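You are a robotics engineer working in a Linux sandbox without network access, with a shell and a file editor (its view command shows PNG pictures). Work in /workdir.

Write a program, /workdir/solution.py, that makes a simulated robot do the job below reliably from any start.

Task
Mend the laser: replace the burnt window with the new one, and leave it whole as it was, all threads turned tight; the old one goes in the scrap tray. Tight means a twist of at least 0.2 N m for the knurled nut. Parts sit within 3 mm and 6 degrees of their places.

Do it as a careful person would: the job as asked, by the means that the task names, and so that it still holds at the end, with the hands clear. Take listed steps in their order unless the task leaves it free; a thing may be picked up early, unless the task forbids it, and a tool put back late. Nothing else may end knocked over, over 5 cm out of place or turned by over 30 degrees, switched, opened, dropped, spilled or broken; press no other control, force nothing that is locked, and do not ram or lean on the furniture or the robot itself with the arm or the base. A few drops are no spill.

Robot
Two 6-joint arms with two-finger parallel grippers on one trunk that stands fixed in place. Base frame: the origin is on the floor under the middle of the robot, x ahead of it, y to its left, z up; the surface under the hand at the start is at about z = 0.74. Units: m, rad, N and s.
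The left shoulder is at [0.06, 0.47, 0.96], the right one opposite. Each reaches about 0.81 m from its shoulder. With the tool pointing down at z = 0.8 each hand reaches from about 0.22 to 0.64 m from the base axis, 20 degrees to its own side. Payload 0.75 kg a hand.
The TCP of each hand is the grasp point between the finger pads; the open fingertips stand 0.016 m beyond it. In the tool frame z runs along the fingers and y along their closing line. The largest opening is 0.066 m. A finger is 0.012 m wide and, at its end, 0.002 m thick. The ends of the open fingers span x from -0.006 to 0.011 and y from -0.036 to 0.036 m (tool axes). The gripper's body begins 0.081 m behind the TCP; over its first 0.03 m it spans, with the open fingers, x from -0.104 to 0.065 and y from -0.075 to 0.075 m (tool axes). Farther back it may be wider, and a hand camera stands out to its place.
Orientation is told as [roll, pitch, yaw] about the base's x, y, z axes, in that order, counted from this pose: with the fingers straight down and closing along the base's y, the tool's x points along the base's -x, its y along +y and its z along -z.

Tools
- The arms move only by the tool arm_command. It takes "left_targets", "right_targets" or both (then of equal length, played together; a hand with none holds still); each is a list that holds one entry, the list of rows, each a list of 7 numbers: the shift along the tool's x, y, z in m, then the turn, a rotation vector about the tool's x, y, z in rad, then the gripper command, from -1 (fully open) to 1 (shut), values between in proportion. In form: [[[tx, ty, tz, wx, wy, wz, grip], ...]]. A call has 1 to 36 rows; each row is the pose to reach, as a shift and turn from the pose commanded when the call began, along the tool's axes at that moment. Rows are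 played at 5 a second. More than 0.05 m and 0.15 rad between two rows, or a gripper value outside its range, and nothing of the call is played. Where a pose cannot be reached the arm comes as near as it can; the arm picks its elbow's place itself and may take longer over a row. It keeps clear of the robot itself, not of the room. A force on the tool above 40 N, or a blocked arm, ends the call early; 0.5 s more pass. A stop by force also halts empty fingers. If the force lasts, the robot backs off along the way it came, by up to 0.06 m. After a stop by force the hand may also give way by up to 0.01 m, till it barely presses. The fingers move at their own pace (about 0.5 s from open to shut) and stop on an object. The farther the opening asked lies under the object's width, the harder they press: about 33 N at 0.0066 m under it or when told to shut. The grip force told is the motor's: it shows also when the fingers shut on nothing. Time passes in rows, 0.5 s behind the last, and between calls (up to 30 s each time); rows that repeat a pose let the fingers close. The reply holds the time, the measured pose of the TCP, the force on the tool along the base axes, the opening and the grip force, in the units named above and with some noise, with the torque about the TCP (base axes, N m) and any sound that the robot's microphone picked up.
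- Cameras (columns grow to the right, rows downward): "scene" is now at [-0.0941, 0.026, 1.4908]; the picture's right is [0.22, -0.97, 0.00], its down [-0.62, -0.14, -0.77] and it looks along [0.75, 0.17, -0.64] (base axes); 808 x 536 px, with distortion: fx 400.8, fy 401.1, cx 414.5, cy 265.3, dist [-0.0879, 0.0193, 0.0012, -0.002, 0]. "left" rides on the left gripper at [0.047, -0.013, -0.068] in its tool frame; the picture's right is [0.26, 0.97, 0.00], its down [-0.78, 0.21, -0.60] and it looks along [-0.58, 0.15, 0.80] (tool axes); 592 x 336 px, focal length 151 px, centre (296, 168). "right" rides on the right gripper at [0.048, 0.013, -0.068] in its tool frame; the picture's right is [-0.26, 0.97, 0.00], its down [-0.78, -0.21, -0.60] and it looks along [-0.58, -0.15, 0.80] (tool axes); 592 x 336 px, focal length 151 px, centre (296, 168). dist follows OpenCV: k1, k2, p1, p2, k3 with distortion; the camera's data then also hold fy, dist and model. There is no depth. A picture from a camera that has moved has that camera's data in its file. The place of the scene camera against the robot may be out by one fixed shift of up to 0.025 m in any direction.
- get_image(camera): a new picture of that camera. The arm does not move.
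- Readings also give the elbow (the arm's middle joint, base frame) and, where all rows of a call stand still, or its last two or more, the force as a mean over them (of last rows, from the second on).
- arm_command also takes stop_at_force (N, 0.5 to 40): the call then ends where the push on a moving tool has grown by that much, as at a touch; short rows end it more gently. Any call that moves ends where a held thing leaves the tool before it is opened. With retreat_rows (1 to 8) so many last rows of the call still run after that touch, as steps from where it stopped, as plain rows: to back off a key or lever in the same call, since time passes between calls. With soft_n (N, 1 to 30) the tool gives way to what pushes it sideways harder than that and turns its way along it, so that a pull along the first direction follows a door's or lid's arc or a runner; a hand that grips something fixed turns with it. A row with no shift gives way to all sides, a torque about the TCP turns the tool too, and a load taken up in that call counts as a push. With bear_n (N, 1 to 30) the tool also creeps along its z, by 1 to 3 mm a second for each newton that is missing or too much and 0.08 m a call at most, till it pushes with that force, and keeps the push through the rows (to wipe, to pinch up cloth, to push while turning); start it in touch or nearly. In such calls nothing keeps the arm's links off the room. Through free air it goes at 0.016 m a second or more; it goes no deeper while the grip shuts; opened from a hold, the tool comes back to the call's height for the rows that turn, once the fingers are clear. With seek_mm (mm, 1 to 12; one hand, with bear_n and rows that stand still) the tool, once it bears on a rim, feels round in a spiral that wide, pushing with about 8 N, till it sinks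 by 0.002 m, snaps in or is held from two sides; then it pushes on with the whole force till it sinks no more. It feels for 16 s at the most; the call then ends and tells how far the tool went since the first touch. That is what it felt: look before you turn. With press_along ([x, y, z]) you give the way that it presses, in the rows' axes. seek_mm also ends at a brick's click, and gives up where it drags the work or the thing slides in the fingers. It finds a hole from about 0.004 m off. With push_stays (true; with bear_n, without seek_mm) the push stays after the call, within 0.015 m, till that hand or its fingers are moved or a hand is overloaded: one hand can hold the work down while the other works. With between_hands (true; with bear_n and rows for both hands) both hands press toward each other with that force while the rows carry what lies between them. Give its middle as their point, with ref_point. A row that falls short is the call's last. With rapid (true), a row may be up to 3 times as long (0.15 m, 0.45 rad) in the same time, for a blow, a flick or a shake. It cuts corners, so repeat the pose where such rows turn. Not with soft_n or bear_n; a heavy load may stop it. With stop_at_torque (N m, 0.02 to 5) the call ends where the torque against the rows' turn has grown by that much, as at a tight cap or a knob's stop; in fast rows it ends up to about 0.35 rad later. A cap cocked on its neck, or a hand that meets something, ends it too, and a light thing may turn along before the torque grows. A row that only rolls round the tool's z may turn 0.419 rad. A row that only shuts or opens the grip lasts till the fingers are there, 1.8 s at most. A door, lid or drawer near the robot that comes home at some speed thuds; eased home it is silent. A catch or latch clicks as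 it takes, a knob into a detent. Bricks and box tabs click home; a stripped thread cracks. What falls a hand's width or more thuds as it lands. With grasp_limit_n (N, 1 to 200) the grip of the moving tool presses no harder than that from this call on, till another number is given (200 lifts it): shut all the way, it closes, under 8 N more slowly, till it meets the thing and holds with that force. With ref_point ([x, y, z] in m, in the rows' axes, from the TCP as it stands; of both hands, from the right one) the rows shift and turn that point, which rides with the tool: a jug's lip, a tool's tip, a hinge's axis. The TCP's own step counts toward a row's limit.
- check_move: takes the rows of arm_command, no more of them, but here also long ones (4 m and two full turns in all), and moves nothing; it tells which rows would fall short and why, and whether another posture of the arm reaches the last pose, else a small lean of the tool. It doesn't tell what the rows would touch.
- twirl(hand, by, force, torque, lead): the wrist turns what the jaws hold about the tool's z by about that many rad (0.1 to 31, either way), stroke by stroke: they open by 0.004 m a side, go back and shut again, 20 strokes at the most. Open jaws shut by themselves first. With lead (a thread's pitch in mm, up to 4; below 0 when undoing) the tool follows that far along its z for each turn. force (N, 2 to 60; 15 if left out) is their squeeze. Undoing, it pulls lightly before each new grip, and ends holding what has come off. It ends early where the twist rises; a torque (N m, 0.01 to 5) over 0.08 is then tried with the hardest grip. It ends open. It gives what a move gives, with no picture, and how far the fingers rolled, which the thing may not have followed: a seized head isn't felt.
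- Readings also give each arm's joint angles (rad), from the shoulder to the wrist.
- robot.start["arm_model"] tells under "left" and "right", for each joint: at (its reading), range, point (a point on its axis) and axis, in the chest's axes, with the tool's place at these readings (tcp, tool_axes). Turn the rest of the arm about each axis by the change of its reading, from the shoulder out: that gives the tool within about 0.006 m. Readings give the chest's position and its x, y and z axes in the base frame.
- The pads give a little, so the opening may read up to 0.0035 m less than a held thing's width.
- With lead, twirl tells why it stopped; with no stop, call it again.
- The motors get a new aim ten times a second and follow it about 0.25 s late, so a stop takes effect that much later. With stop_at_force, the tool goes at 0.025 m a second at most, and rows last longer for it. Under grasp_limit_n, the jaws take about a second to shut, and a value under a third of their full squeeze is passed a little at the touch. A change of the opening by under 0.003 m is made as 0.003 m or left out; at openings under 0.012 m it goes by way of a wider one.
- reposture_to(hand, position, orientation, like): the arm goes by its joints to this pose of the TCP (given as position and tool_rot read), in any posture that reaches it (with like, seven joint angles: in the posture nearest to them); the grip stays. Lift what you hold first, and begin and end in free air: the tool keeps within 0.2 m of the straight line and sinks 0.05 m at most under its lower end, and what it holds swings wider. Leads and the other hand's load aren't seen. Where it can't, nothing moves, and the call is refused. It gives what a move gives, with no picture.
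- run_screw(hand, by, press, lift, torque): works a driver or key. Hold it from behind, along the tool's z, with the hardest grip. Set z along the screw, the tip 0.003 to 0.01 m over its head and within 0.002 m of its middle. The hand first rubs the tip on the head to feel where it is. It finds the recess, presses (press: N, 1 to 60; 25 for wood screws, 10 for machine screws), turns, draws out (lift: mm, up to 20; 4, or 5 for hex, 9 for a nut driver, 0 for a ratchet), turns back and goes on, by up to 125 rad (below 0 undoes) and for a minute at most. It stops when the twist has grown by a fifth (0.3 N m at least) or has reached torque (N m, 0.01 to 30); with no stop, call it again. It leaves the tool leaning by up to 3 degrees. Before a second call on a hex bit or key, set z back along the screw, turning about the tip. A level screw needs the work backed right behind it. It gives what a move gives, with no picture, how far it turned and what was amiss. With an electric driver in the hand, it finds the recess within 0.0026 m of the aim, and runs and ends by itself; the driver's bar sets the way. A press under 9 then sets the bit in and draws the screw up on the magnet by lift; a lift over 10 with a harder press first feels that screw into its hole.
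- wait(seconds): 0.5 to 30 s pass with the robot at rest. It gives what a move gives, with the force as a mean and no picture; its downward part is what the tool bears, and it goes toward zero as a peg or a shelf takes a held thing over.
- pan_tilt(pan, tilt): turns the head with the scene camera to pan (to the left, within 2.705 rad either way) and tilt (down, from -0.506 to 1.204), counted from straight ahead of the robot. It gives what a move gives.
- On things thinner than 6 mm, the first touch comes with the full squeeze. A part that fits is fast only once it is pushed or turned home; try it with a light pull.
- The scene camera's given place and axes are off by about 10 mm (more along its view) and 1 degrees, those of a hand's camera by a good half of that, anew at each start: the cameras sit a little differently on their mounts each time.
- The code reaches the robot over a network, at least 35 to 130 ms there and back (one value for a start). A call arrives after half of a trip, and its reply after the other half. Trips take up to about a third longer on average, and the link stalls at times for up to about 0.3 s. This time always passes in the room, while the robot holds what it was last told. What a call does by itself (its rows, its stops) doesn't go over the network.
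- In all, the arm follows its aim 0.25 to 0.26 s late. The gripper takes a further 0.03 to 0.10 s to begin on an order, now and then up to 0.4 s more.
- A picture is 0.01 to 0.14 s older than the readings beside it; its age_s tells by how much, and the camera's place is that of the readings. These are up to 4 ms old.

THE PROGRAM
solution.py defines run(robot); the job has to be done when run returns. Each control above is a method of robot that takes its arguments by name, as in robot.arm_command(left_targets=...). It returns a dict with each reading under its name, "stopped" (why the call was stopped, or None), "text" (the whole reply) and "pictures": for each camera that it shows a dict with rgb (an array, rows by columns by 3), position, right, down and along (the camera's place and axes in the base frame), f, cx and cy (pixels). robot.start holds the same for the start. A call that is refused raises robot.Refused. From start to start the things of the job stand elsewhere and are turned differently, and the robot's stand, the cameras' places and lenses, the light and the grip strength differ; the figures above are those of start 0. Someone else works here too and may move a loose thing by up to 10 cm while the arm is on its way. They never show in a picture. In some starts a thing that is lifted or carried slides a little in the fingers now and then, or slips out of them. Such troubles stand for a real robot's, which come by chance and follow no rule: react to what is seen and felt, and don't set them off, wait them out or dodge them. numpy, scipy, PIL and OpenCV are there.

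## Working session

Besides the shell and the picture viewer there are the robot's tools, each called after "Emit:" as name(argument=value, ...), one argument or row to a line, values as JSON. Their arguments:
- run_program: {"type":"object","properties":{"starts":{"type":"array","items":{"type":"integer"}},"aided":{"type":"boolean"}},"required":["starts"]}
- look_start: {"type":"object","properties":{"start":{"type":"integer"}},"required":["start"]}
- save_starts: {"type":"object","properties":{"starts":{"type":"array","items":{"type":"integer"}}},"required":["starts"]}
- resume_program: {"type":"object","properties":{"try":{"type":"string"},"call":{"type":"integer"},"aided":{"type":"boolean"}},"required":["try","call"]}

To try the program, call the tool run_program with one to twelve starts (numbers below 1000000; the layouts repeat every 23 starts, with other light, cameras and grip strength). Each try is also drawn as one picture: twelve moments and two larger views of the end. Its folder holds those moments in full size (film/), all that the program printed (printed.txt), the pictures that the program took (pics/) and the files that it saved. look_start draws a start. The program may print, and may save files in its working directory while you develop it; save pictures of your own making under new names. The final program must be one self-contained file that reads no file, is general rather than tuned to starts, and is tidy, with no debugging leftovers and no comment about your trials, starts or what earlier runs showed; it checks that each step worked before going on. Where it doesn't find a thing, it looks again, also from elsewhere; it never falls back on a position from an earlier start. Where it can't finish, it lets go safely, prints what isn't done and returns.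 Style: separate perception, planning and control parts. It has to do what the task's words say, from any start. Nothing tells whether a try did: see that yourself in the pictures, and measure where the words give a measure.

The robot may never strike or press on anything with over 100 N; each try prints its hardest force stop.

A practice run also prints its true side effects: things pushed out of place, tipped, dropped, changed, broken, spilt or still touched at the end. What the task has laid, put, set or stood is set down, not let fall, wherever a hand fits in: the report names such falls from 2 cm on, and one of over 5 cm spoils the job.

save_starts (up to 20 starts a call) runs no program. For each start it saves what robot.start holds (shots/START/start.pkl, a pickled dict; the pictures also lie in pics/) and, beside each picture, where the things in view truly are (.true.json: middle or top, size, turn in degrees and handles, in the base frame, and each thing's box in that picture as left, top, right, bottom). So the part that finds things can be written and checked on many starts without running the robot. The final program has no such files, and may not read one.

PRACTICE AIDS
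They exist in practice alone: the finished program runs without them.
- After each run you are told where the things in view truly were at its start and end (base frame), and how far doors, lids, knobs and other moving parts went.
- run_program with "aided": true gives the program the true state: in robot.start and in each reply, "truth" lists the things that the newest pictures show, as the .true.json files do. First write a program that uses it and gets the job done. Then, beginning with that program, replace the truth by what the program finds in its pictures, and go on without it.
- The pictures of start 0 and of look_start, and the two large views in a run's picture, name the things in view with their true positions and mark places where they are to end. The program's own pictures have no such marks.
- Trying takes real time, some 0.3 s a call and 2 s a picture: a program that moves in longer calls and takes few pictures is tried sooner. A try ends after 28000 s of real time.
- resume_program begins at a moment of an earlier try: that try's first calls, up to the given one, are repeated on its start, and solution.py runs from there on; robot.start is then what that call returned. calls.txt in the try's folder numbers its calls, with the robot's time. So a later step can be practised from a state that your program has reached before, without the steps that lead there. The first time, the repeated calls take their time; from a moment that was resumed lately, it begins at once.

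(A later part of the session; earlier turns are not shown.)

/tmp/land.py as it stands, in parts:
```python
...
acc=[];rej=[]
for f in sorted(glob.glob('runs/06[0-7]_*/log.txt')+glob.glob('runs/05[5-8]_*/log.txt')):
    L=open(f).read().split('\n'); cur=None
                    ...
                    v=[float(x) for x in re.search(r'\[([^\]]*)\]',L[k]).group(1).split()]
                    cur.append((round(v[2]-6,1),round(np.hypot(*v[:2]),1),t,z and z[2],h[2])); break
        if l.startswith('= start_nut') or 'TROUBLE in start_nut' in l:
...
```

Emit:
run_program(
  starts=[466,473,474,475,476,477,478,479,480,481,482,488],
)

```text
start 466: the program ran to its end; ended at 1451 s after 815 calls; force stops 0; side effects: none; picture: runs/072_start466/film.png
truly, at the start (base frame, m): new window middle [0.533, -0.06, 0.75], turned -177.0 degrees; air jet block middle [0.493, 0.11, 0.84], turned -90.0 degrees; copper nozzle middle [0.493, 0.11, 0.865], turned -90.0 degrees; knurled nut middle [0.493, 0.158, 0.868], turned -90.0 degrees; knurled nut middle [0.493, 0.062, 0.868], turned -90.0 degrees; burnt window middle [0.493, 0.11, 0.826], turned -90.0 degrees; scrap tray top [0.498, 0.38, 0.744], turned -90.0 degrees; clean pad middle [0.539, -0.105, 0.742], turned -58.0 degrees
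truly, at the end (base frame, m): new window middle [0.494, 0.109, 0.826], turned -90.0 degrees; air jet block middle [0.494, 0.109, 0.84], turned -90.0 degrees; copper nozzle middle [0.494, 0.11, 0.865], turned -90.0 degrees; knurled nut middle [0.493, 0.158, 0.868], turned 17.0 degrees; knurled nut middle [0.493, 0.062, 0.868], turned 35.0 degrees; burnt window middle [0.5, 0.383, 0.75], turned -89.0 degrees; scrap tray top [0.498, 0.38, 0.744], turned -90.0 degrees; scrap tray middle [0.498, 0.38, 0.755], turned -90.0 degrees
The left nut is tight at 0.44 N m.
Could not yet screw the right nut tight: the right nut does not go onto the studs.
The right nut is tight at 0.46 N m.
The laser is mended, and the burnt window lies in the scrap tray.

start 473: the program ran to its end; ended at 1477 s after 827 calls; force stops 0; side effects: none; picture: runs/072_start473/film.png
truly, at the start (base frame, m): new window middle [0.403, -0.287, 0.75], turned 90.0 degrees; air jet block middle [0.443, 0.01, 0.84], turned -90.0 degrees; copper nozzle middle [0.443, 0.01, 0.865], turned -90.0 degrees; knurled nut middle [0.443, 0.058, 0.868], turned -90.0 degrees; knurled nut middle [0.443, -0.038, 0.868], turned -90.0 degrees; burnt window middle [0.443, 0.01, 0.826], turned -90.0 degrees; scrap tray top [0.448, 0.28, 0.744], turned -90.0 degrees; scrap tray middle [0.448, 0.28, 0.755], turned -90.0 degrees; clean pad middle [0.362, -0.259, 0.742], turned -77.0 degrees; leaflet middle [0.697, -0.018, 0.873], turned -74.0 degrees
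truly, at the end (base frame, m): new window middle [0.443, 0.009, 0.826], turned 90.0 degrees; air jet block middle [0.444, 0.009, 0.84], turned 90.0 degrees; copper nozzle middle [0.443, 0.009, 0.865], turned -90.0 degrees; knurled nut middle [0.443, 0.058, 0.868], turned 27.0 degrees; knurled nut middle [0.443, -0.038, 0.868], turned 30.0 degrees; burnt window middle [0.452, 0.279, 0.75], turned -90.0 degrees; scrap tray top [0.448, 0.28, 0.744], turned -90.0 degrees; clean pad middle [0.362, -0.259, 0.742], turned -77.0 degrees; scrap tray middle [0.448, 0.28, 0.755], turned -90.0 degrees
Could not yet put on the air jet block: it slipped out of the fingers.
The left nut is tight at 0.51 N m.
The right nut is tight at 0.44 N m.
The laser is mended, and the burnt window lies in the scrap tray.

start 474: the program ran to its end; ended at 1333 s after 774 calls; force stops 0; side effects: none; picture: runs/072_start474/film.png
truly, at the start (base frame, m): new window middle [0.549, -0.061, 0.749], turned -98.0 degrees; air jet block middle [0.493, 0.11, 0.84], turned -90.0 degrees; copper nozzle middle [0.493, 0.11, 0.865], turned -90.0 degrees; knurled nut middle [0.493, 0.158, 0.868], turned -90.0 degrees; knurled nut middle [0.493, 0.062, 0.868], turned -90.0 degrees; burnt window middle [0.493, 0.11, 0.826], turned -90.0 degrees; scrap tray top [0.498, 0.38, 0.744], turned -90.0 degrees; clean pad middle [0.488, -0.13, 0.742], turned -92.0 degrees; scrap tray middle [0.498, 0.38, 0.755], turned -90.0 degrees
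truly, at the end (base frame, m): new window middle [0.493, 0.11, 0.826], turned -90.0 degrees; air jet block middle [0.494, 0.109, 0.84], turned -90.0 degrees; copper nozzle middle [0.493, 0.109, 0.865], turned -90.0 degrees; knurled nut middle [0.493, 0.158, 0.868], turned 30.0 degrees; knurled nut middle [0.493, 0.062, 0.868], turned 25.0 degrees; burnt window middle [0.501, 0.384, 0.75], turned -90.0 degrees; scrap tray top [0.498, 0.38, 0.744], turned -90.0 degrees; scrap tray middle [0.498, 0.38, 0.755], turned -90.0 degrees
Could not yet put on the air jet block: the air jet block is not where it was.
The left nut is tight at 0.45 N m.
The right nut is tight at 0.44 N m.
The laser is mended, and the burnt window lies in the scrap tray.

start 475: the program ran to its end; ended at 1501 s after 847 calls; force stops 0; side effects: none; picture: runs/072_start475/film.png
truly, at the start (base frame, m): new window middle [0.423, -0.186, 0.749], turned 14.0 degrees; air jet block middle [0.443, 0.01, 0.84], turned -90.0 degrees; copper nozzle middle [0.443, 0.01, 0.865], turned -90.0 degrees; knurled nut middle [0.443, 0.058, 0.868], turned -90.0 degrees; knurled nut middle [0.443, -0.038, 0.868], turned -90.0 degrees; burnt window middle [0.443, 0.01, 0.826], turned -90.0 degrees; scrap tray top [0.448, 0.28, 0.744], turned -90.0 degrees; scrap tray middle [0.448, 0.28, 0.755], turned -90.0 degrees; clean pad middle [0.394, -0.285, 0.742], turned -125.0 degrees; leaflet middle [0.698, -0.042, 0.873], turned -80.0 degrees
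truly, at the end (base frame, m): new window middle [0.444, 0.009, 0.826], turned 90.0 degrees; air jet block middle [0.444, 0.009, 0.84], turned -90.0 degrees; copper nozzle middle [0.444, 0.009, 0.865], turned -90.0 degrees; knurled nut middle [0.443, 0.058, 0.868], turned 30.0 degrees; knurled nut middle [0.443, -0.038, 0.868], turned -115.0 degrees; burnt window middle [0.45, 0.279, 0.75], turned -90.0 degrees; scrap tray top [0.448, 0.28, 0.744], turned -90.0 degrees; clean pad middle [0.394, -0.285, 0.742], turned -125.0 degrees; scrap tray middle [0.448, 0.28, 0.755], turned -90.0 degrees
Could not yet put on the new window: the new window is not where it was.
The left nut is tight at 0.46 N m.
The right nut is tight at 0.44 N m.
The laser is mended, and the burnt window lies in the scrap tray.

start 476: the program ran to its end; ended at 1338 s after 755 calls; force stops 0; side effects: none; picture: runs/072_start476/film.png
truly, at the start (base frame, m): new window middle [0.305, -0.217, 0.746], turned -38.0 degrees; air jet block middle [0.443, 0.01, 0.84], turned -90.0 degrees; copper nozzle middle [0.443, 0.01, 0.865], turned -90.0 degrees; knurled nut middle [0.443, 0.058, 0.868], turned -90.0 degrees; knurled nut middle [0.443, -0.038, 0.868], turned -90.0 degrees; burnt window middle [0.443, 0.01, 0.826], turned -90.0 degrees; scrap tray top [0.448, 0.28, 0.744], turned -90.0 degrees; clean pad middle [0.428, -0.24, 0.742], turned -90.0 degrees; scrap tray middle [0.448, 0.28, 0.755], turned -90.0 degrees
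truly, at the end (base frame, m): new window middle [0.444, 0.009, 0.826], turned -90.0 degrees; air jet block middle [0.444, 0.009, 0.84], turned -90.0 degrees; copper nozzle middle [0.444, 0.009, 0.865], turned -90.0 degrees; knurled nut middle [0.443, 0.058, 0.868], turned 25.0 degrees; knurled nut middle [0.443, -0.038, 0.868], turned 11.0 degrees; burnt window middle [0.449, 0.282, 0.75], turned -88.0 degrees; scrap tray top [0.445, 0.281, 0.744], turned -90.0 degrees; scrap tray middle [0.445, 0.281, 0.755], turned -90.0 degrees; clean pad middle [0.428, -0.24, 0.742], turned -90.0 degrees
The left nut is tight at 0.47 N m.
The right nut is tight at 0.43 N m.
The laser is mended, and the burnt window lies in the scrap tray.

start 477: the program ran to its end; ended at 1432 s after 762 calls; force stops 0; side effects: none; picture: runs/072_start477/film.png
truly, at the start (base frame, m): new window middle [0.321, -0.063, 0.75], turned 114.0 degrees; air jet block middle [0.443, 0.01, 0.84], turned -90.0 degrees; copper nozzle middle [0.443, 0.01, 0.865], turned -90.0 degrees; knurled nut middle [0.443, 0.058, 0.868], turned -90.0 degrees; knurled nut middle [0.443, -0.038, 0.868], turned -90.0 degrees; burnt window middle [0.443, 0.01, 0.826], turned -90.0 degrees; scrap tray top [0.448, 0.28, 0.744], turned -90.0 degrees; clean pad middle [0.321, -0.112, 0.742], turned -89.0 degrees; scrap tray middle [0.448, 0.28, 0.755], turned -90.0 degrees
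truly, at the end (base frame, m): new window middle [0.443, 0.009, 0.826], turned 90.0 degrees; air jet block middle [0.443, 0.009, 0.84], turned -90.0 degrees; copper nozzle middle [0.444, 0.009, 0.865], turned -90.0 degrees; knurled nut middle [0.443, 0.058, 0.868], turned -1.0 degrees; knurled nut middle [0.443, -0.038, 0.868], turned 28.0 degrees; burnt window middle [0.451, 0.279, 0.75], turned -91.0 degrees; scrap tray top [0.447, 0.281, 0.744], turned -90.0 degrees; scrap tray middle [0.447, 0.281, 0.755], turned -90.0 degrees
The left nut is tight at 0.47 N m.
The right nut is tight at 0.45 N m.
The laser is mended, and the burnt window lies in the scrap tray.

start 478: the program ran to its end; ended at 1479 s after 796 calls; force stops 0; side effects: none; picture: runs/072_start478/film.png
truly, at the start (base frame, m): new window middle [0.302, -0.156, 0.746], turned -136.0 degrees; air jet block middle [0.443, 0.01, 0.84], turned -90.0 degrees; copper nozzle middle [0.443, 0.01, 0.865], turned -90.0 degrees; knurled nut middle [0.443, 0.058, 0.868], turned -90.0 degrees; knurled nut middle [0.443, -0.038, 0.868], turned -90.0 degrees; burnt window middle [0.443, 0.01, 0.826], turned -90.0 degrees; scrap tray top [0.448, 0.28, 0.744], turned -90.0 degrees; scrap tray middle [0.448, 0.28, 0.755], turned -90.0 degrees; clean pad middle [0.428, -0.24, 0.742], turned -90.0 degrees; leaflet middle [0.713, 0.086, 0.873], turned -85.0 degrees
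truly, at the end (base frame, m): new window middle [0.444, 0.009, 0.826], turned 90.0 degrees; air jet block middle [0.444, 0.009, 0.84], turned -90.0 degrees; copper nozzle middle [0.443, 0.009, 0.865], turned -90.0 degrees; knurled nut middle [0.443, 0.058, 0.868], turned 29.0 degrees; knurled nut middle [0.443, -0.038, 0.868], turned 30.0 degrees; burnt window middle [0.462, 0.276, 0.75], turned -94.0 degrees; scrap tray top [0.469, 0.275, 0.744], turned -98.0 degrees; scrap tray middle [0.469, 0.275, 0.755], turned -98.0 degrees; clean pad middle [0.428, -0.24, 0.742], turned -90.0 degrees
Could not yet put on the nozzle: it slipped out of the fingers.
The left nut is tight at 0.43 N m.
The right nut is tight at 0.47 N m.
The laser is mended, and the burnt window lies in the scrap tray.

start 479: the program ran to its end; ended at 1663 s after 895 calls; force stops 1, the hardest at 40 N; side effects: none; picture: runs/072_start479/film.png
truly, at the start (base frame, m): new window middle [0.292, -0.016, 0.746], turned -58.0 degrees; air jet block middle [0.443, 0.01, 0.84], turned -90.0 degrees; copper nozzle middle [0.443, 0.01, 0.865], turned -90.0 degrees; knurled nut middle [0.443, 0.058, 0.868], turned -90.0 degrees; knurled nut middle [0.443, -0.038, 0.868], turned -90.0 degrees; burnt window middle [0.443, 0.01, 0.826], turned -90.0 degrees; scrap tray top [0.448, 0.28, 0.744], turned -90.0 degrees; clean pad middle [0.428, -0.24, 0.742], turned -90.0 degrees; scrap tray middle [0.448, 0.28, 0.755], turned -90.0 degrees
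truly, at the end (base frame, m): new window middle [0.444, 0.009, 0.826], turned 91.0 degrees; air jet block middle [0.443, 0.009, 0.84], turned -90.0 degrees; copper nozzle middle [0.444, 0.009, 0.865], turned -90.0 degrees; knurled nut middle [0.443, 0.058, 0.868], turned -57.0 degrees; knurled nut middle [0.443, -0.038, 0.868], turned 30.0 degrees; burnt window middle [0.451, 0.28, 0.75], turned -91.0 degrees; scrap tray top [0.447, 0.279, 0.744], turned -91.0 degrees; scrap tray middle [0.447, 0.279, 0.755], turned -91.0 degrees; clean pad middle [0.428, -0.24, 0.742], turned -90.0 degrees
Could not yet put on the new window: it slipped out of the fingers.
Could not yet put on the nozzle: the left arm did not get through.
The left nut is tight at 0.45 N m.
The right nut is tight at 0.44 N m.
The laser is mended, and the burnt window lies in the scrap tray.

start 480: the program ran to its end; ended at 1577 s after 838 calls; force stops 0; side effects: none; picture: runs/072_start480/film.png
truly, at the start (base frame, m): new window middle [0.312, -0.013, 0.746], turned -138.0 degrees; air jet block middle [0.443, 0.11, 0.84], turned -90.0 degrees; copper nozzle middle [0.443, 0.11, 0.865], turned -90.0 degrees; knurled nut middle [0.443, 0.158, 0.868], turned -90.0 degrees; knurled nut middle [0.443, 0.062, 0.868], turned -90.0 degrees; burnt window middle [0.443, 0.11, 0.826], turned -90.0 degrees; scrap tray top [0.448, 0.38, 0.744], turned -90.0 degrees; scrap tray middle [0.448, 0.38, 0.755], turned -90.0 degrees; clean pad middle [0.428, -0.14, 0.742], turned -90.0 degrees
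truly, at the end (base frame, m): new window middle [0.443, 0.109, 0.826], turned 90.0 degrees; air jet block middle [0.444, 0.109, 0.84], turned -90.0 degrees; copper nozzle middle [0.444, 0.109, 0.865], turned -90.0 degrees; knurled nut middle [0.443, 0.158, 0.868], turned 125.0 degrees; knurled nut middle [0.443, 0.062, 0.868], turned 26.0 degrees; burnt window middle [0.451, 0.381, 0.75], turned -90.0 degrees; scrap tray top [0.448, 0.38, 0.744], turned -90.0 degrees; scrap tray middle [0.448, 0.38, 0.755], turned -90.0 degrees; clean pad middle [0.428, -0.14, 0.742], turned -90.0 degrees
Could not yet screw the left nut tight: the left nut is not where it was.
The left nut is tight at 0.46 N m.
The right nut is tight at 0.46 N m.
The laser is mended, and the burnt window lies in the scrap tray.

start 481: the program ran to its end; ended at 1379 s after 787 calls; force stops 0; side effects: none; picture: runs/072_start481/film.png
truly, at the start (base frame, m): new window middle [0.333, -0.001, 0.75], turned -123.0 degrees; air jet block middle [0.493, 0.11, 0.84], turned -90.0 degrees; copper nozzle middle [0.493, 0.11, 0.865], turned -90.0 degrees; knurled nut middle [0.493, 0.158, 0.868], turned -90.0 degrees; knurled nut middle [0.493, 0.062, 0.868], turned -90.0 degrees; burnt window middle [0.493, 0.11, 0.826], turned -90.0 degrees; scrap tray top [0.498, 0.38, 0.744], turned -90.0 degrees; clean pad middle [0.337, -0.055, 0.742], turned -94.0 degrees
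truly, at the end (base frame, m): new window middle [0.494, 0.109, 0.826], turned -90.0 degrees; air jet block middle [0.493, 0.109, 0.84], turned -90.0 degrees; copper nozzle middle [0.494, 0.109, 0.865], turned -90.0 degrees; knurled nut middle [0.493, 0.158, 0.868], turned 28.0 degrees; knurled nut middle [0.493, 0.062, 0.868], turned 46.0 degrees; burnt window middle [0.5, 0.381, 0.75], turned -90.0 degrees; scrap tray top [0.498, 0.38, 0.744], turned -90.0 degrees; scrap tray middle [0.498, 0.38, 0.755], turned -90.0 degrees
Could not yet put on the new window: it slipped out of the fingers.
Could not yet put on the nozzle: the nozzle is not where it was.
The left nut is tight at 0.46 N m.
The right nut is tight at 0.43 N m.
The laser is mended, and the burnt window lies in the scrap tray.

start 482: the program ran to its end; ended at 1352 s after 772 calls; force stops 0; side effects: none; picture: runs/072_start482/film.png
truly, at the start (base frame, m): new window middle [0.438, -0.294, 0.75], turned 135.0 degrees; air jet block middle [0.443, 0.01, 0.84], turned -90.0 degrees; copper nozzle middle [0.443, 0.01, 0.865], turned -90.0 degrees; knurled nut middle [0.443, 0.058, 0.868], turned -90.0 degrees; knurled nut middle [0.443, -0.038, 0.868], turned -90.0 degrees; burnt window middle [0.443, 0.01, 0.826], turned -90.0 degrees; scrap tray top [0.448, 0.28, 0.744], turned -90.0 degrees; clean pad middle [0.409, -0.257, 0.742], turned -104.0 degrees; leaflet middle [0.674, -0.11, 0.873], turned -83.0 degrees; scrap tray middle [0.448, 0.28, 0.755], turned -90.0 degrees
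truly, at the end (base frame, m): new window middle [0.444, 0.01, 0.826], turned 90.0 degrees; air jet block middle [0.444, 0.009, 0.84], turned -90.0 degrees; copper nozzle middle [0.444, 0.009, 0.865], turned -90.0 degrees; knurled nut middle [0.443, 0.058, 0.868], turned 24.0 degrees; knurled nut middle [0.443, -0.038, 0.868], turned 23.0 degrees; burnt window middle [0.451, 0.281, 0.75], turned -90.0 degrees; scrap tray top [0.448, 0.28, 0.744], turned -90.0 degrees; clean pad middle [0.409, -0.257, 0.742], turned -104.0 degrees; scrap tray middle [0.448, 0.28, 0.755], turned -90.0 degrees
The left nut is tight at 0.53 N m.
The right nut is tight at 0.49 N m.
The laser is mended, and the burnt window lies in the scrap tray.

start 488: the program ran to its end; ended at 1415 s after 791 calls; force stops 0; side effects: none; picture: runs/072_start488/film.png
truly, at the start (base frame, m): new window middle [0.42, -0.211, 0.75], turned -36.0 degrees; air jet block middle [0.493, 0.11, 0.84], turned -90.0 degrees; copper nozzle middle [0.493, 0.11, 0.865], turned -90.0 degrees; knurled nut middle [0.493, 0.158, 0.868], turned -90.0 degrees; knurled nut middle [0.493, 0.062, 0.868], turned -90.0 degrees; burnt window middle [0.493, 0.11, 0.826], turned -90.0 degrees; scrap tray top [0.498, 0.38, 0.744], turned -90.0 degrees; clean pad middle [0.47, -0.188, 0.742], turned -123.0 degrees
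truly, at the end (base frame, m): new window middle [0.494, 0.11, 0.826], turned -90.0 degrees; air jet block middle [0.494, 0.109, 0.84], turned -90.0 degrees; copper nozzle middle [0.494, 0.109, 0.865], turned -90.0 degrees; knurled nut middle [0.493, 0.158, 0.868], turned 26.0 degrees; knurled nut middle [0.493, 0.062, 0.868], turned 56.0 degrees; burnt window middle [0.503, 0.381, 0.75], turned -91.0 degrees; scrap tray top [0.498, 0.38, 0.744], turned -90.0 degrees; scrap tray middle [0.498, 0.38, 0.755], turned -90.0 degrees; clean pad middle [0.47, -0.188, 0.742], turned -123.0 degrees
Could not yet put on the nozzle: the nozzle is not where it was.
The left nut is tight at 0.47 N m.
The right nut is tight at 0.47 N m.
The laser is mended, and the burnt window lies in the scrap tray.
```

```bash
cd /workdir; sed -i "s#sorted(glob.glob('runs/06\[0-7\]_\*/log.txt')+glob.glob('runs/05\[5-8\]_\*/log.txt'))#sorted(glob.glob('runs/072_*/log.txt'))#; s/round(np.hypot(\*v\[:2\]),1)/float(round(np.hypot(*v[:2]),1))/" /tmp/land.py; python3 /tmp/land.py | cut -c1-420; awk '/== STEP screw the right/,0' runs/072_start466/log.txt | grep -v "   fit" | sed -n 25,140p | cut -c1-190
```

```text
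072_start466 BAD [(9.8, 2.7, 9.7, 895.0, 26.1), (5.4, 0.6, 5.2, 890.5, 25.8), (6.3, 1.4, 6.0, 891.1, 25.6), (9.6, 2.1, 9.9, 894.8, 25.9), (5.9, 1.5, 5.4, 890.6, 25.6), (4.2, 1.0, 4.2, 889.0, 25.7), (7.6, 2.4, 8.0, 892.8, 26.0), (4.8, 1.6, 4.9, 890.1, 25.9), (8.3, 1.8, 8.1, 893.5, 26.1)]
072_start466 OK  [(8.9, 1.4, 8.4, 894.0, 26.3), (3.6, 0.8, 3.6, 888.8, 26.0)]
072_start473 OK  [(4.9, 2.2, 4.7, 890.0, 26.4), (0.1, 0.2, 0.4, 885.5, 26.2)]
072_start475 OK  [(5.2, 0.8, 5.4, 889.9, 25.6), (4.8, 2.6, 4.6, 889.4, 25.5), (5.3, 0.8, 5.1, 889.7, 25.4), (1.3, 0.9, 1.0, 885.4, 25.3)]
072_start476 OK  [(5.9, 1.4, 5.3, 888.0, 23.8), (5.8, 1.3, 6.2, 888.3, 24.2), (1.2, 1.0, 0.6, 883.1, 23.7)]
072_start476 OK  [(5.0, 0.3, 5.3, 892.3, 26.6), (7.0, 2.7, 7.1, 894.4, 26.4), (-0.2, 1.1, -0.1, 887.3, 26.5)]
072_start477 OK  [(4.7, 2.0, 3.5, 894.7, 26.8), (0.2, 1.7, -0.3, 889.7, 26.5)]
072_start477 OK  [(5.3, 1.6, 5.4, 894.4, 26.5), (0.3, 1.2, 0.2, 889.3, 26.5)]
072_start479 OK  [(6.5, 1.8, 5.8, 890.7, 23.9), (1.6, 0.6, 1.5, 885.7, 23.9)]
072_start480 OK  [(4.9, 1.8, 4.5, 893.9, 25.9), (4.9, 1.3, 4.5, 893.6, 25.9), (5.4, 1.4, 5.1, 893.8, 25.8), (5.6, 2.0, 5.5, 893.9, 25.9), (0.4, 0.4, 0.2, 888.5, 25.7)]
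072_start480 OK  [(5.8, 1.9, 5.5, 893.9, 25.5), (0.7, 0.4, 0.9, 889.0, 25.8)]
072_start482 OK  [(5.2, 2.2, 5.2, 891.5, 26.1), (-0.1, 0.7, 0.3, 886.6, 26.2)]
072_start488 OK  [(5.6, 1.8, 5.2, 895.2, 27.8), (5.5, 1.3, 5.5, 895.1, 27.8), (1.1, 1.0, 0.3, 889.9, 27.4)]
24 [-0.2 -0.1  0.1  0.4  0.7  1.6  3.6]
29 [4.2 4.7 4.8 4.8 4.9 4.9 4.9 5.  5.2 5.2 5.3 5.3 5.4 5.4 5.5 5.6 5.6 5.8 5.8 5.9 5.9 6.3 6.5 7.  7.6 8.3 8.9 9.6 9.8]
holds [23.7 23.7 25.6 26.1 26.5 27.5 28.1]
= pick left done in 17
#626 image scene
#627 t1138 arm l 11r [ -1.   -0.3 -25. ] g1.00  p[299.8 220.4 811.3] r[-0.4 -2.3 86.5] F[-1.9  2.1 -3.7] T[-12. -12.  -9.] w24.1 gf33.4  
#628 t1141 arm l 14r [  -2.8    0.  -129.9] g1.00  p[298.3 219.9 940.7] r[-0.7 -2.1 85.9] F[-2.8  1.8 -4.9] T[16.  4.  0.] w24.1 gf33.0  
#629 t1147 arm l 25r [ 132.1 -207.3   -3. ] g1.00  p[496.3  71.1 941.2] r[-5.5 -2.5 42.8] F[-17.4  14.3  -6.5] T[-18. -26.   0.] w24.1 gf33.5  
#630 t1149 arm l 5r [  3.4   7.4 -38. ] g1.00  p[488.1  75.6 968.8] r[-4.9 -2.5 42.9] F[-7.1  8.  -7.5] T[-13. -25.  -1.] w24.1 gf32.8  
#631 t1150 arm l 5r [ 2.9 -3.1 33.5] g1.00  p[491.   71.7 939.9] r[-6.1 -2.6 43.1] F[ 2.7 -2.5 -1.8] T[-12. -23.  -6.] w24.1 gf33.4  
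#632 t1153 arm l 9r [ 0.2 -4.6 18.8] g1.00  p[494.4  67.5 922.8] r[-6.  -2.6 43.2] F[-9.6 10.9 -4.4] T[-1. 15. -5.] w24.1 gf33.1  
  settle True 0 [-2.1 -1.6 -0.1] [-0.   0.1 -0.2] st 0.593
#633 image left
  held [495.7  63.7 896.1] [ -2.3  -6.9 -43. ] in [ 1.4  0.1 26.8] []
  sight True twist [-2.   0.4  3.6] offset [-0.4  0.3  0.8]
  toseat [ 2.   2.7 42. ] tilt 7.2
#634 t1156 arm l 10r [ 0.3  1.  18.7] g1.00  p[494.4  64.9 906.8] r[-5.2 -2.1 43.1] F[-16.6  14.9  -6.6] T[-18. -24.   1.] w24.1 gf33.0  
  settle True 0 [-1.6 -0.3 -2.9] [0.3 0.4 0. ] st 0.594
#635 image left
  held [495.2  62.  881.3] [ -2.2  -6.1 -43.2] in [ 1.8  0.  26.5] []
  sight True twist [-2.1  0.4  3.7] offset [-0.2  0.6  1.4]
  toseat [ 1.6  0.1 26.8] tilt 6.4
#636 t1158 arm l 6r [2.5 0.6 8.5] g1.00  p[495.7  63.5 895.2] r[-4.5 -2.2 43.1] F[ 15.8 -15.2   3.6] T[18. 25. -3.] w24.1 gf32.9  
#637 t1160 arm l 4r [ 0.5  0.7 -2.1] g1.00  p[493.3  63.4 894.1] r[-4.3 -2.  43.1] F[ 18.  -15.7   1.9] T[23. 14. -2.] w24.1 gf33.1  
#638 t1160 arm l 1r [-1.5  0.1 -3.1] g1.00  p[492.   64.7 893.4] r[-3.8 -2.  43.1] F[-9.4  8.3 -7. ] T[-23. -22.   2.] w24.1 gf33.0  
#639 t1161 arm l 1r [-0.3 -0.4 -1.3] g1.00  p[492.5  65.2 896.8] r[-3.9 -2.1 43.1] F[-11.   10.7  -6.4] T[-20. -20.  -4.] w24.1 gf32.7  
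  settle True 3 [ 0.6 -0.7  0.2] [-0.3 -0.3 -0. ] st 0.594
#640 image left
  held [492.7  62.7 872.2] [ -1.9  -4.9 -43.2] in [ 2.2 -0.1 26.1] []
  sight True twist [-2.   0.4  3.7] offset [-0.   0.5  1.7]
  toseat [-0.8  0.5 17.5] tilt 5.1
#641 t1163 arm l 2r [-0.9  0.6  5.1] g1.00  p[494.2  64.1 895.7] r[-4.5 -2.2 43.1] F[ 18.3 -18.    2.6] T[24. 19.  6.] w24.1 gf33.0  
#642 t1164 arm l 1r [0.1 0.9 0.2] g1.00  p[493.3  65.  891.2] r[-4.1 -2.  43. ] F[ 19.7 -18.5   1.3] T[25. 13.  4.] w24.1 gf33.0  
#643 t1165 arm l 1r [ 0.7 -1.1 -2.9] g1.00  p[493.2  65.2 894.3] r[-4.  -1.8 43. ] F[-10.5   9.6  -6.2] T[-17. -21.  -1.] w24.1 gf33.1  
  settle True 2 [ 0.1 -0.4 -0.5] [ 0.1 -0.2  0.1] st 0.594
#644 t1167 arm l 8r [1.2 0.8 8.9] g1.00  p[495.2  64.4 894.6] r[-4.6 -2.  43. ] F[10.1 -9.   1.5] T[15. 29. -3.] w24.1 gf33.3  
#645 t1169 arm l 6r [ 0.5 -0.3  3.2] g1.00  p[495.5  64.  895. ] r[-4.7 -2.1 43. ] F[-18.4  18.7  -5.3] T[-20. -22.  -5.] w24.1 gf33.3  
  touch 9.7 1
#646 image left
  held [496.2  61.1 870.7] [ -2.1  -5.6 -43.3] in [ 2.1 -0.2 26.1] []
  sight True twist [-2.1  0.4  3.7] offset [-0.1  0.5  1.8]
  toseat [ 2.5 -1.  15.8] tilt 5.9
#647 t1172 arm l 10r [ -0.3  -0.5 -13. ] g1.00  p[495.5  63.8 901.2] r[-4.7 -2.1 43. ] F[ 7.9 -6.9  0.6] T[ 2.  1. -2.] w24.1 gf33.7  
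#648 t1173 arm l 4r [0.7 1.7 3.1] g1.00  p[492.7  65.1 891.8] r[-4.3 -2.2 43. ] F[ 12.9 -11.6  -1. ] T[-13.  -5.  -1.] w24.1 gf33.0  
#649 t1174 arm l 1r [-0.6 -0.  -1.8] g1.00  p[492.2  65.2 892.1] r[-4.2 -2.  43. ] F[-3.8  2.7 -5.5] T[-19. -34.   3.] w24.1 gf32.6  
  settle True 1 [-0.3  0.1  1.7] [0.1 0.  0.1] st 0.592
#650 t1176 arm l 8r [-0.2  0.5  7.5] g1.00  p[492.5  64.9 890.1] r[-4.4 -2.  43. ] F[ 10.1 -10.    0.3] T[15.  1.  5.] w24.1 gf32.9  
#651 t1178 arm l 6r [1.3 0.  3.4] g1.00  p[492.9  64.5 890.5] r[-4.  -2.1 42.9] F[ 14.4 -14.1   3. ] T[22. 16. -3.] w24.1 gf32.4  
  touch 5.2 1
#652 image left
  held [493.2  61.6 866.6] [ -2.   -4.9 -43.4] in [ 2.4 -0.2 25.8] []
  sight True twist [-2.   0.3  3.7] offset [-0.2  0.6  1.6]
  toseat [-0.5 -0.3 11.4] tilt 5.2
#653 t1181 arm l 10r [ -2.9  -0.3 -12.7] g1.00  p[493.4  66.2 896.6] r[-4.3 -1.9 43.2] F[ 20.4 -19.3   1.8] T[27. 13.  5.] w24.1 gf32.9  
#654 t1182 arm l 1r [ 2.1 -0.1  3. ] g1.00  p[492.8  66.8 895.5] r[-4.1 -1.9 42.9] F[-10.6  10.6  -5.8] T[-14. -22.   3.] w24.1 gf32.9  
#655 t1183 arm l 1r [ 0.5 -0.3  0.2] g1.00  p[493.5  66.2 895.9] r[-4.4 -2.  42.9] F[ 6.  -4.7 -0.4] T[22. 17.  0.] w24.1 gf32.8  
#656 t1184 arm l 1r [0.5 0.1 0.6] g1.00  p[492.6  64.9 896.1] r[-4.4 -2.2 43.4] F[ 7.7 -7.1  0.2] T[16. 26. -1.] w24.1 gf32.8  
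#657 t1185 arm l 1r [-2.   0.5  1.3] g1.00  p[492.   64.6 893.4] r[-4.3 -1.9 42.8] F[-11.    9.8  -5.1] T[-15. -19.   1.] w24.1 gf33.1  
#658 t1186 arm l 1r [-1.2  1.  -1.2] g1.00  p[492.3  66.4 894.1] r[-4.  -1.9 43. ] F[-6.3  4.3 -5. ] T[-22. -18.  -2.] w24.1 gf33.1  
#659 t1187 arm l 1r [ 2.8 -1.9  0.1] g1.00  p[492.4  66.4 895. ] r[-4. -2. 43.] F[-1.2  1.4 -2.3] T[30. 13. -1.] w24.1 gf32.8  
#660 t1188 arm l 1r [0.4 0.8 1.8] g1.00  p[493.6  65.2 895. ] r[-4.6 -2.  43. ] F[ 4.6 -4.1 -1.3] T[-7. -9. -7.] w24.1 gf32.9  
#661 t1188 arm l 1r [ 0.4  1.1 -0. ] g1.00  p[492.6  66.1 892.8] r[-4.2 -2.  43. ] F[ 19.  -17.2   2.8] T[22. 20. -1.] w24.1 gf33.4  
  settle True 7 [-0.2 -0.5  0.8] [0.  0.1 0. ] st 0.592
#662 t1191 arm l 8r [ 0.3 -0.4  6.2] g1.00  p[492.8  64.8 890.8] r[-4.6 -2.  43. ] F[ 14.7 -13.9   3.6] T[24. 26.  2.] w24.1 gf33.3  
#663 t1193 arm l 6r [-1.2 -0.   2.6] g1.00  p[492.2  65.  891.1] r[-4.3 -2.  43. ] F[-15.9  15.5  -6.4] T[-16. -17.   4.] w24.1 gf32.8  
  touch 6.0 1
#664 image left
  held [492.3  62.1 867.2] [ -2.2  -5.1 -43.3] in [ 2.5 -0.2 25.6] []
  sight True twist [-1.9  0.4  3.8] offset [-0.3  0.3  1.7]
  toseat [-1.4 -0.3 12.3] tilt 5.4
#665 t1196 arm l 10r [ -2.   -0.3 -12.6] g1.00  p[493.   66.2 895. ] r[-4.1 -2.  43. ] F[ 18.1 -18.4   1.3] T[17. 17.  3.] w24.1 gf33.3  
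#666 t1197 arm l 1r [-1.8 -0.3  4. ] g1.00  p[494.9  66.6 893.4] r[-4.4 -2.  43. ] F[ 11.2 -10.8   0.9] T[18. 10.  1.] w24.1 gf32.4  
  settle True 0 [-0.3  0.2 -0.1] [ 0.2  0.3 -0.1] st 0.593
#667 t1199 arm l 8r [1.5 0.5 6.6] g1.00  p[495.6  66.7 892.7] r[-4.6 -2.1 43. ] F[ 21.1 -18.5   8. ] T[22. 32. -1.] w24.1 gf32.7  
#668 t1201 arm l 6r [ 0.5 -0.3  2.5] g1.00  p[495.2  66.1 894.8] r[-4.5 -1.8 43. ] F[-12.6  13.3  -2.6] T[-3. -1. -2.] w24.1 gf32.7  
  touch 9.9 1
#669 image left
  held [495.4  62.9 870.7] [ -2.4  -5.2 -43.2] in [ 2.3 -0.3 25.9] []
  sight True twist [-1.9  0.3  3.8] offset [-0.1  0.3  1.6]
  toseat [ 2.   0.7 15.6] tilt 5.6
#670 t1204 arm l 10r [  0.4  -0.3 -13.4] g1.00  p[494.   67.  898.8] r[-4.  -2.1 43.1] F[-13.1  12.6  -6.6] T[-17. -20.  -4.] w24.1 gf33.1  
#671 t1206 arm l 6r [3.1 2.1 3.8] g1.00  p[489.7  65.5 892.7] r[-4.1 -1.8 43. ] F[ 1.1 -1.1 -2.8] T[-24. -17.  -1.] w24.1 gf32.9  
#672 t1207 arm l 1r [-3.5 -0.4 -1.4] g1.00  p[490.2  65.4 895.2] r[-4.3 -1.9 43. ] F[ 13.1 -14.3   1. ] T[25. 16.  6.] w24.1 gf33.0  
#673 t1208 arm l 1r [-0.8  0.7  1.8] g1.00  p[491.3  66.2 895.3] r[-4.4 -1.9 43. ] F[ 0.  -1.9 -1.5] T[18. 12.  1.] w24.1 gf32.9  
  settle True 2 [ 0.2  0.5 -1.6] [ 0.3  0.3 -0.1] st 0.591
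#674 t1210 arm l 8r [0.  0.6 6.8] g1.00  p[492.7  66.1 892.1] r[-4.8 -1.9 43. ] F[ 13.8 -14.    3.6] T[25. 17.  0.] w24.1 gf33.1  
#675 t1211 arm l 5r [ 2.5 -0.2  3.2] g1.00  p[492.   65.1 890.6] r[-4.3 -1.9 42.9] F[-16.3  15.3  -5.8] T[-20. -29.   3.] w24.1 gf32.5  
  touch 5.4 1
#676 image left
  held [492.2  61.8 866.7] [ -2.4  -5.  -43.3] in [ 2.6 -0.2 25.6] []
  sight True twist [-1.9  0.3  3.8] offset [-0.1  0.5  1.7]
  toseat [-1.5 -0.2 11.9] tilt 5.4
#677 t1214 arm l 10r [ -3.   -0.4 -12.4] g1.00  p[491.6  67.7 895.2] r[-3.8 -2.  42.9] F[-11.7  11.8  -5.1] T[-14. -24.   3.] w24.1 gf33.2  
#678 t1216 arm l 5r [ 2.5 -2.8  1.6] g1.00  p[494.1  65.3 897.8] r[-4.2 -2.  42.9] F[-15.4  14.8  -5.2] T[-21. -24.  -7.] w24.1 gf32.9  
#679 t1217 arm l 1r [0.4 0.3 2.1] g1.00  p[494.6  64.7 897.8] r[-4.5 -2.  43. ] F[ 13.  -11.9   4.4] T[18. 20. -6.] w24.1 gf32.9  
#680 t1218 arm l 1r [0.4 0.5 0.8] g1.00  p[494.   65.3 894.3] r[-4.2 -2.  43. ] F[ 15.7 -14.8   2.8] T[21. 22. -2.] w24.1 gf33.1  
#681 t1219 arm l 1r [0.4 0.9 0.4] g1.00  p[492.7  64.7 889.8] r[-4.1 -2.  42.9] F[ 20.6 -18.1   1.9] T[36. 33. -1.] w24.1 gf32.6  
#682 t1220 arm l 1r [-2.7 -0.1 -2.7] g1.00  p[492.7  64.7 889.9] r[-4.1 -2.  42.9] F[ 2.7 -2.8 -6. ] T[-25. -34.   4.] w24.1 gf33.1  
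#683 t1220 arm l 1r [-0.3 -0.  -1.2] g1.00  p[492.   65.5 892.3] r[-3.8 -1.9 42.9] F[-8.1  6.4 -6.4] T[-19. -22.   2.] w24.1 gf32.8  
#684 t1221 arm l 1r [ 0.9 -1.9 -0. ] g1.00  p[493.2  64.6 895.7] r[-4.2 -1.9 43.1] F[-10.   10.   -5.9] T[ -9. -12.  -5.] w24.1 gf33.0  
#685 t1222 arm l 1r [0.  1.3 2.4] g1.00  p[493.7  64.3 895.8] r[-4.4 -2.  43.1] F[-0.5 -0.2 -1.6] T[-14. -18.   0.] w24.1 gf32.6  
#686 t1223 arm l 1r [-0.   0.4  0.4] g1.00  p[493.2  64.8 894.1] r[-4.2 -1.9 43.1] F[ 16.  -15.2   2.5] T[20. 20.  4.] w24.1 gf33.7  
  settle True 8 [-0.2  0.3 -0.9] [ 0.1  0.1 -0.1] st 0.594
#687 t1225 arm l 8r [0.2 0.6 6.9] g1.00  p[493.2  64.5 890.6] r[-4.3 -1.9 43. ] F[ 10.2 -10.    3.6] T[25. 22.  5.] w24.1 gf32.6  
#688 t1227 arm l 5r [0.1 0.6 3.3] g1.00  p[492.9  64.5 889. ] r[-4.2 -1.8 43. ] F[-8.5  8.2 -2.4] T[  1. -10.   3.] w24.1 gf32.9  
  touch 4.2 1
#689 image left
  held [493.   61.3 865.2] [ -2.5  -4.8 -43.2] in [ 2.6 -0.2 25.7] []
  sight True twist [-1.9  0.4  3.7] offset [-0.1  0.5  1.7]
  toseat [-0.7 -0.7 10.2] tilt 5.3
#690 t1230 arm l 10r [ -0.7  -0.5 -13. ] g1.00  p[492.   66.4 896.4] r[-3.6 -2.  43. ] F[-13.6  12.1  -5.1] T[-17. -24.   1.] w24.1 gf32.3  
#691 t1231 arm l 1r [-2.6  1.2  3.2] g1.00  p[493.5  67.6 893.5] r[-3.7 -2.1 43. ] F[ 16.4 -15.7   2. ] T[21. 18.  3.] w24.1 gf32.8  
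  settle True 0 [-0.1 -0.2 -0.2] [-0.4 -0.2  0.1] st 0.594
#692 t1233 arm l 8r [0.7 0.2 6.5] g1.00  p[493.6  67.7 893. ] r[-4.1 -1.8 43.2] F[ 5.2 -6.4  1.9] T[26. 17.  0.] w24.1 gf32.4  
#693 t1235 arm l 5r [ 1.7 -0.5  4.1] g1.00  p[494.7  67.2 892.8] r[-4.5 -1.9 43.2] F[ 6.9 -6.6  8.1] T[7. 8. 0.] w24.1 gf32.7  
  touch 8.0 1
#694 image left
  held [495.   64.2 868.7] [ -2.6  -5.1 -43.1] in [ 2.4 -0.2 26. ] []
  sight True twist [-1.9  0.4  3.7] offset [0.  0.4 1.7]
```

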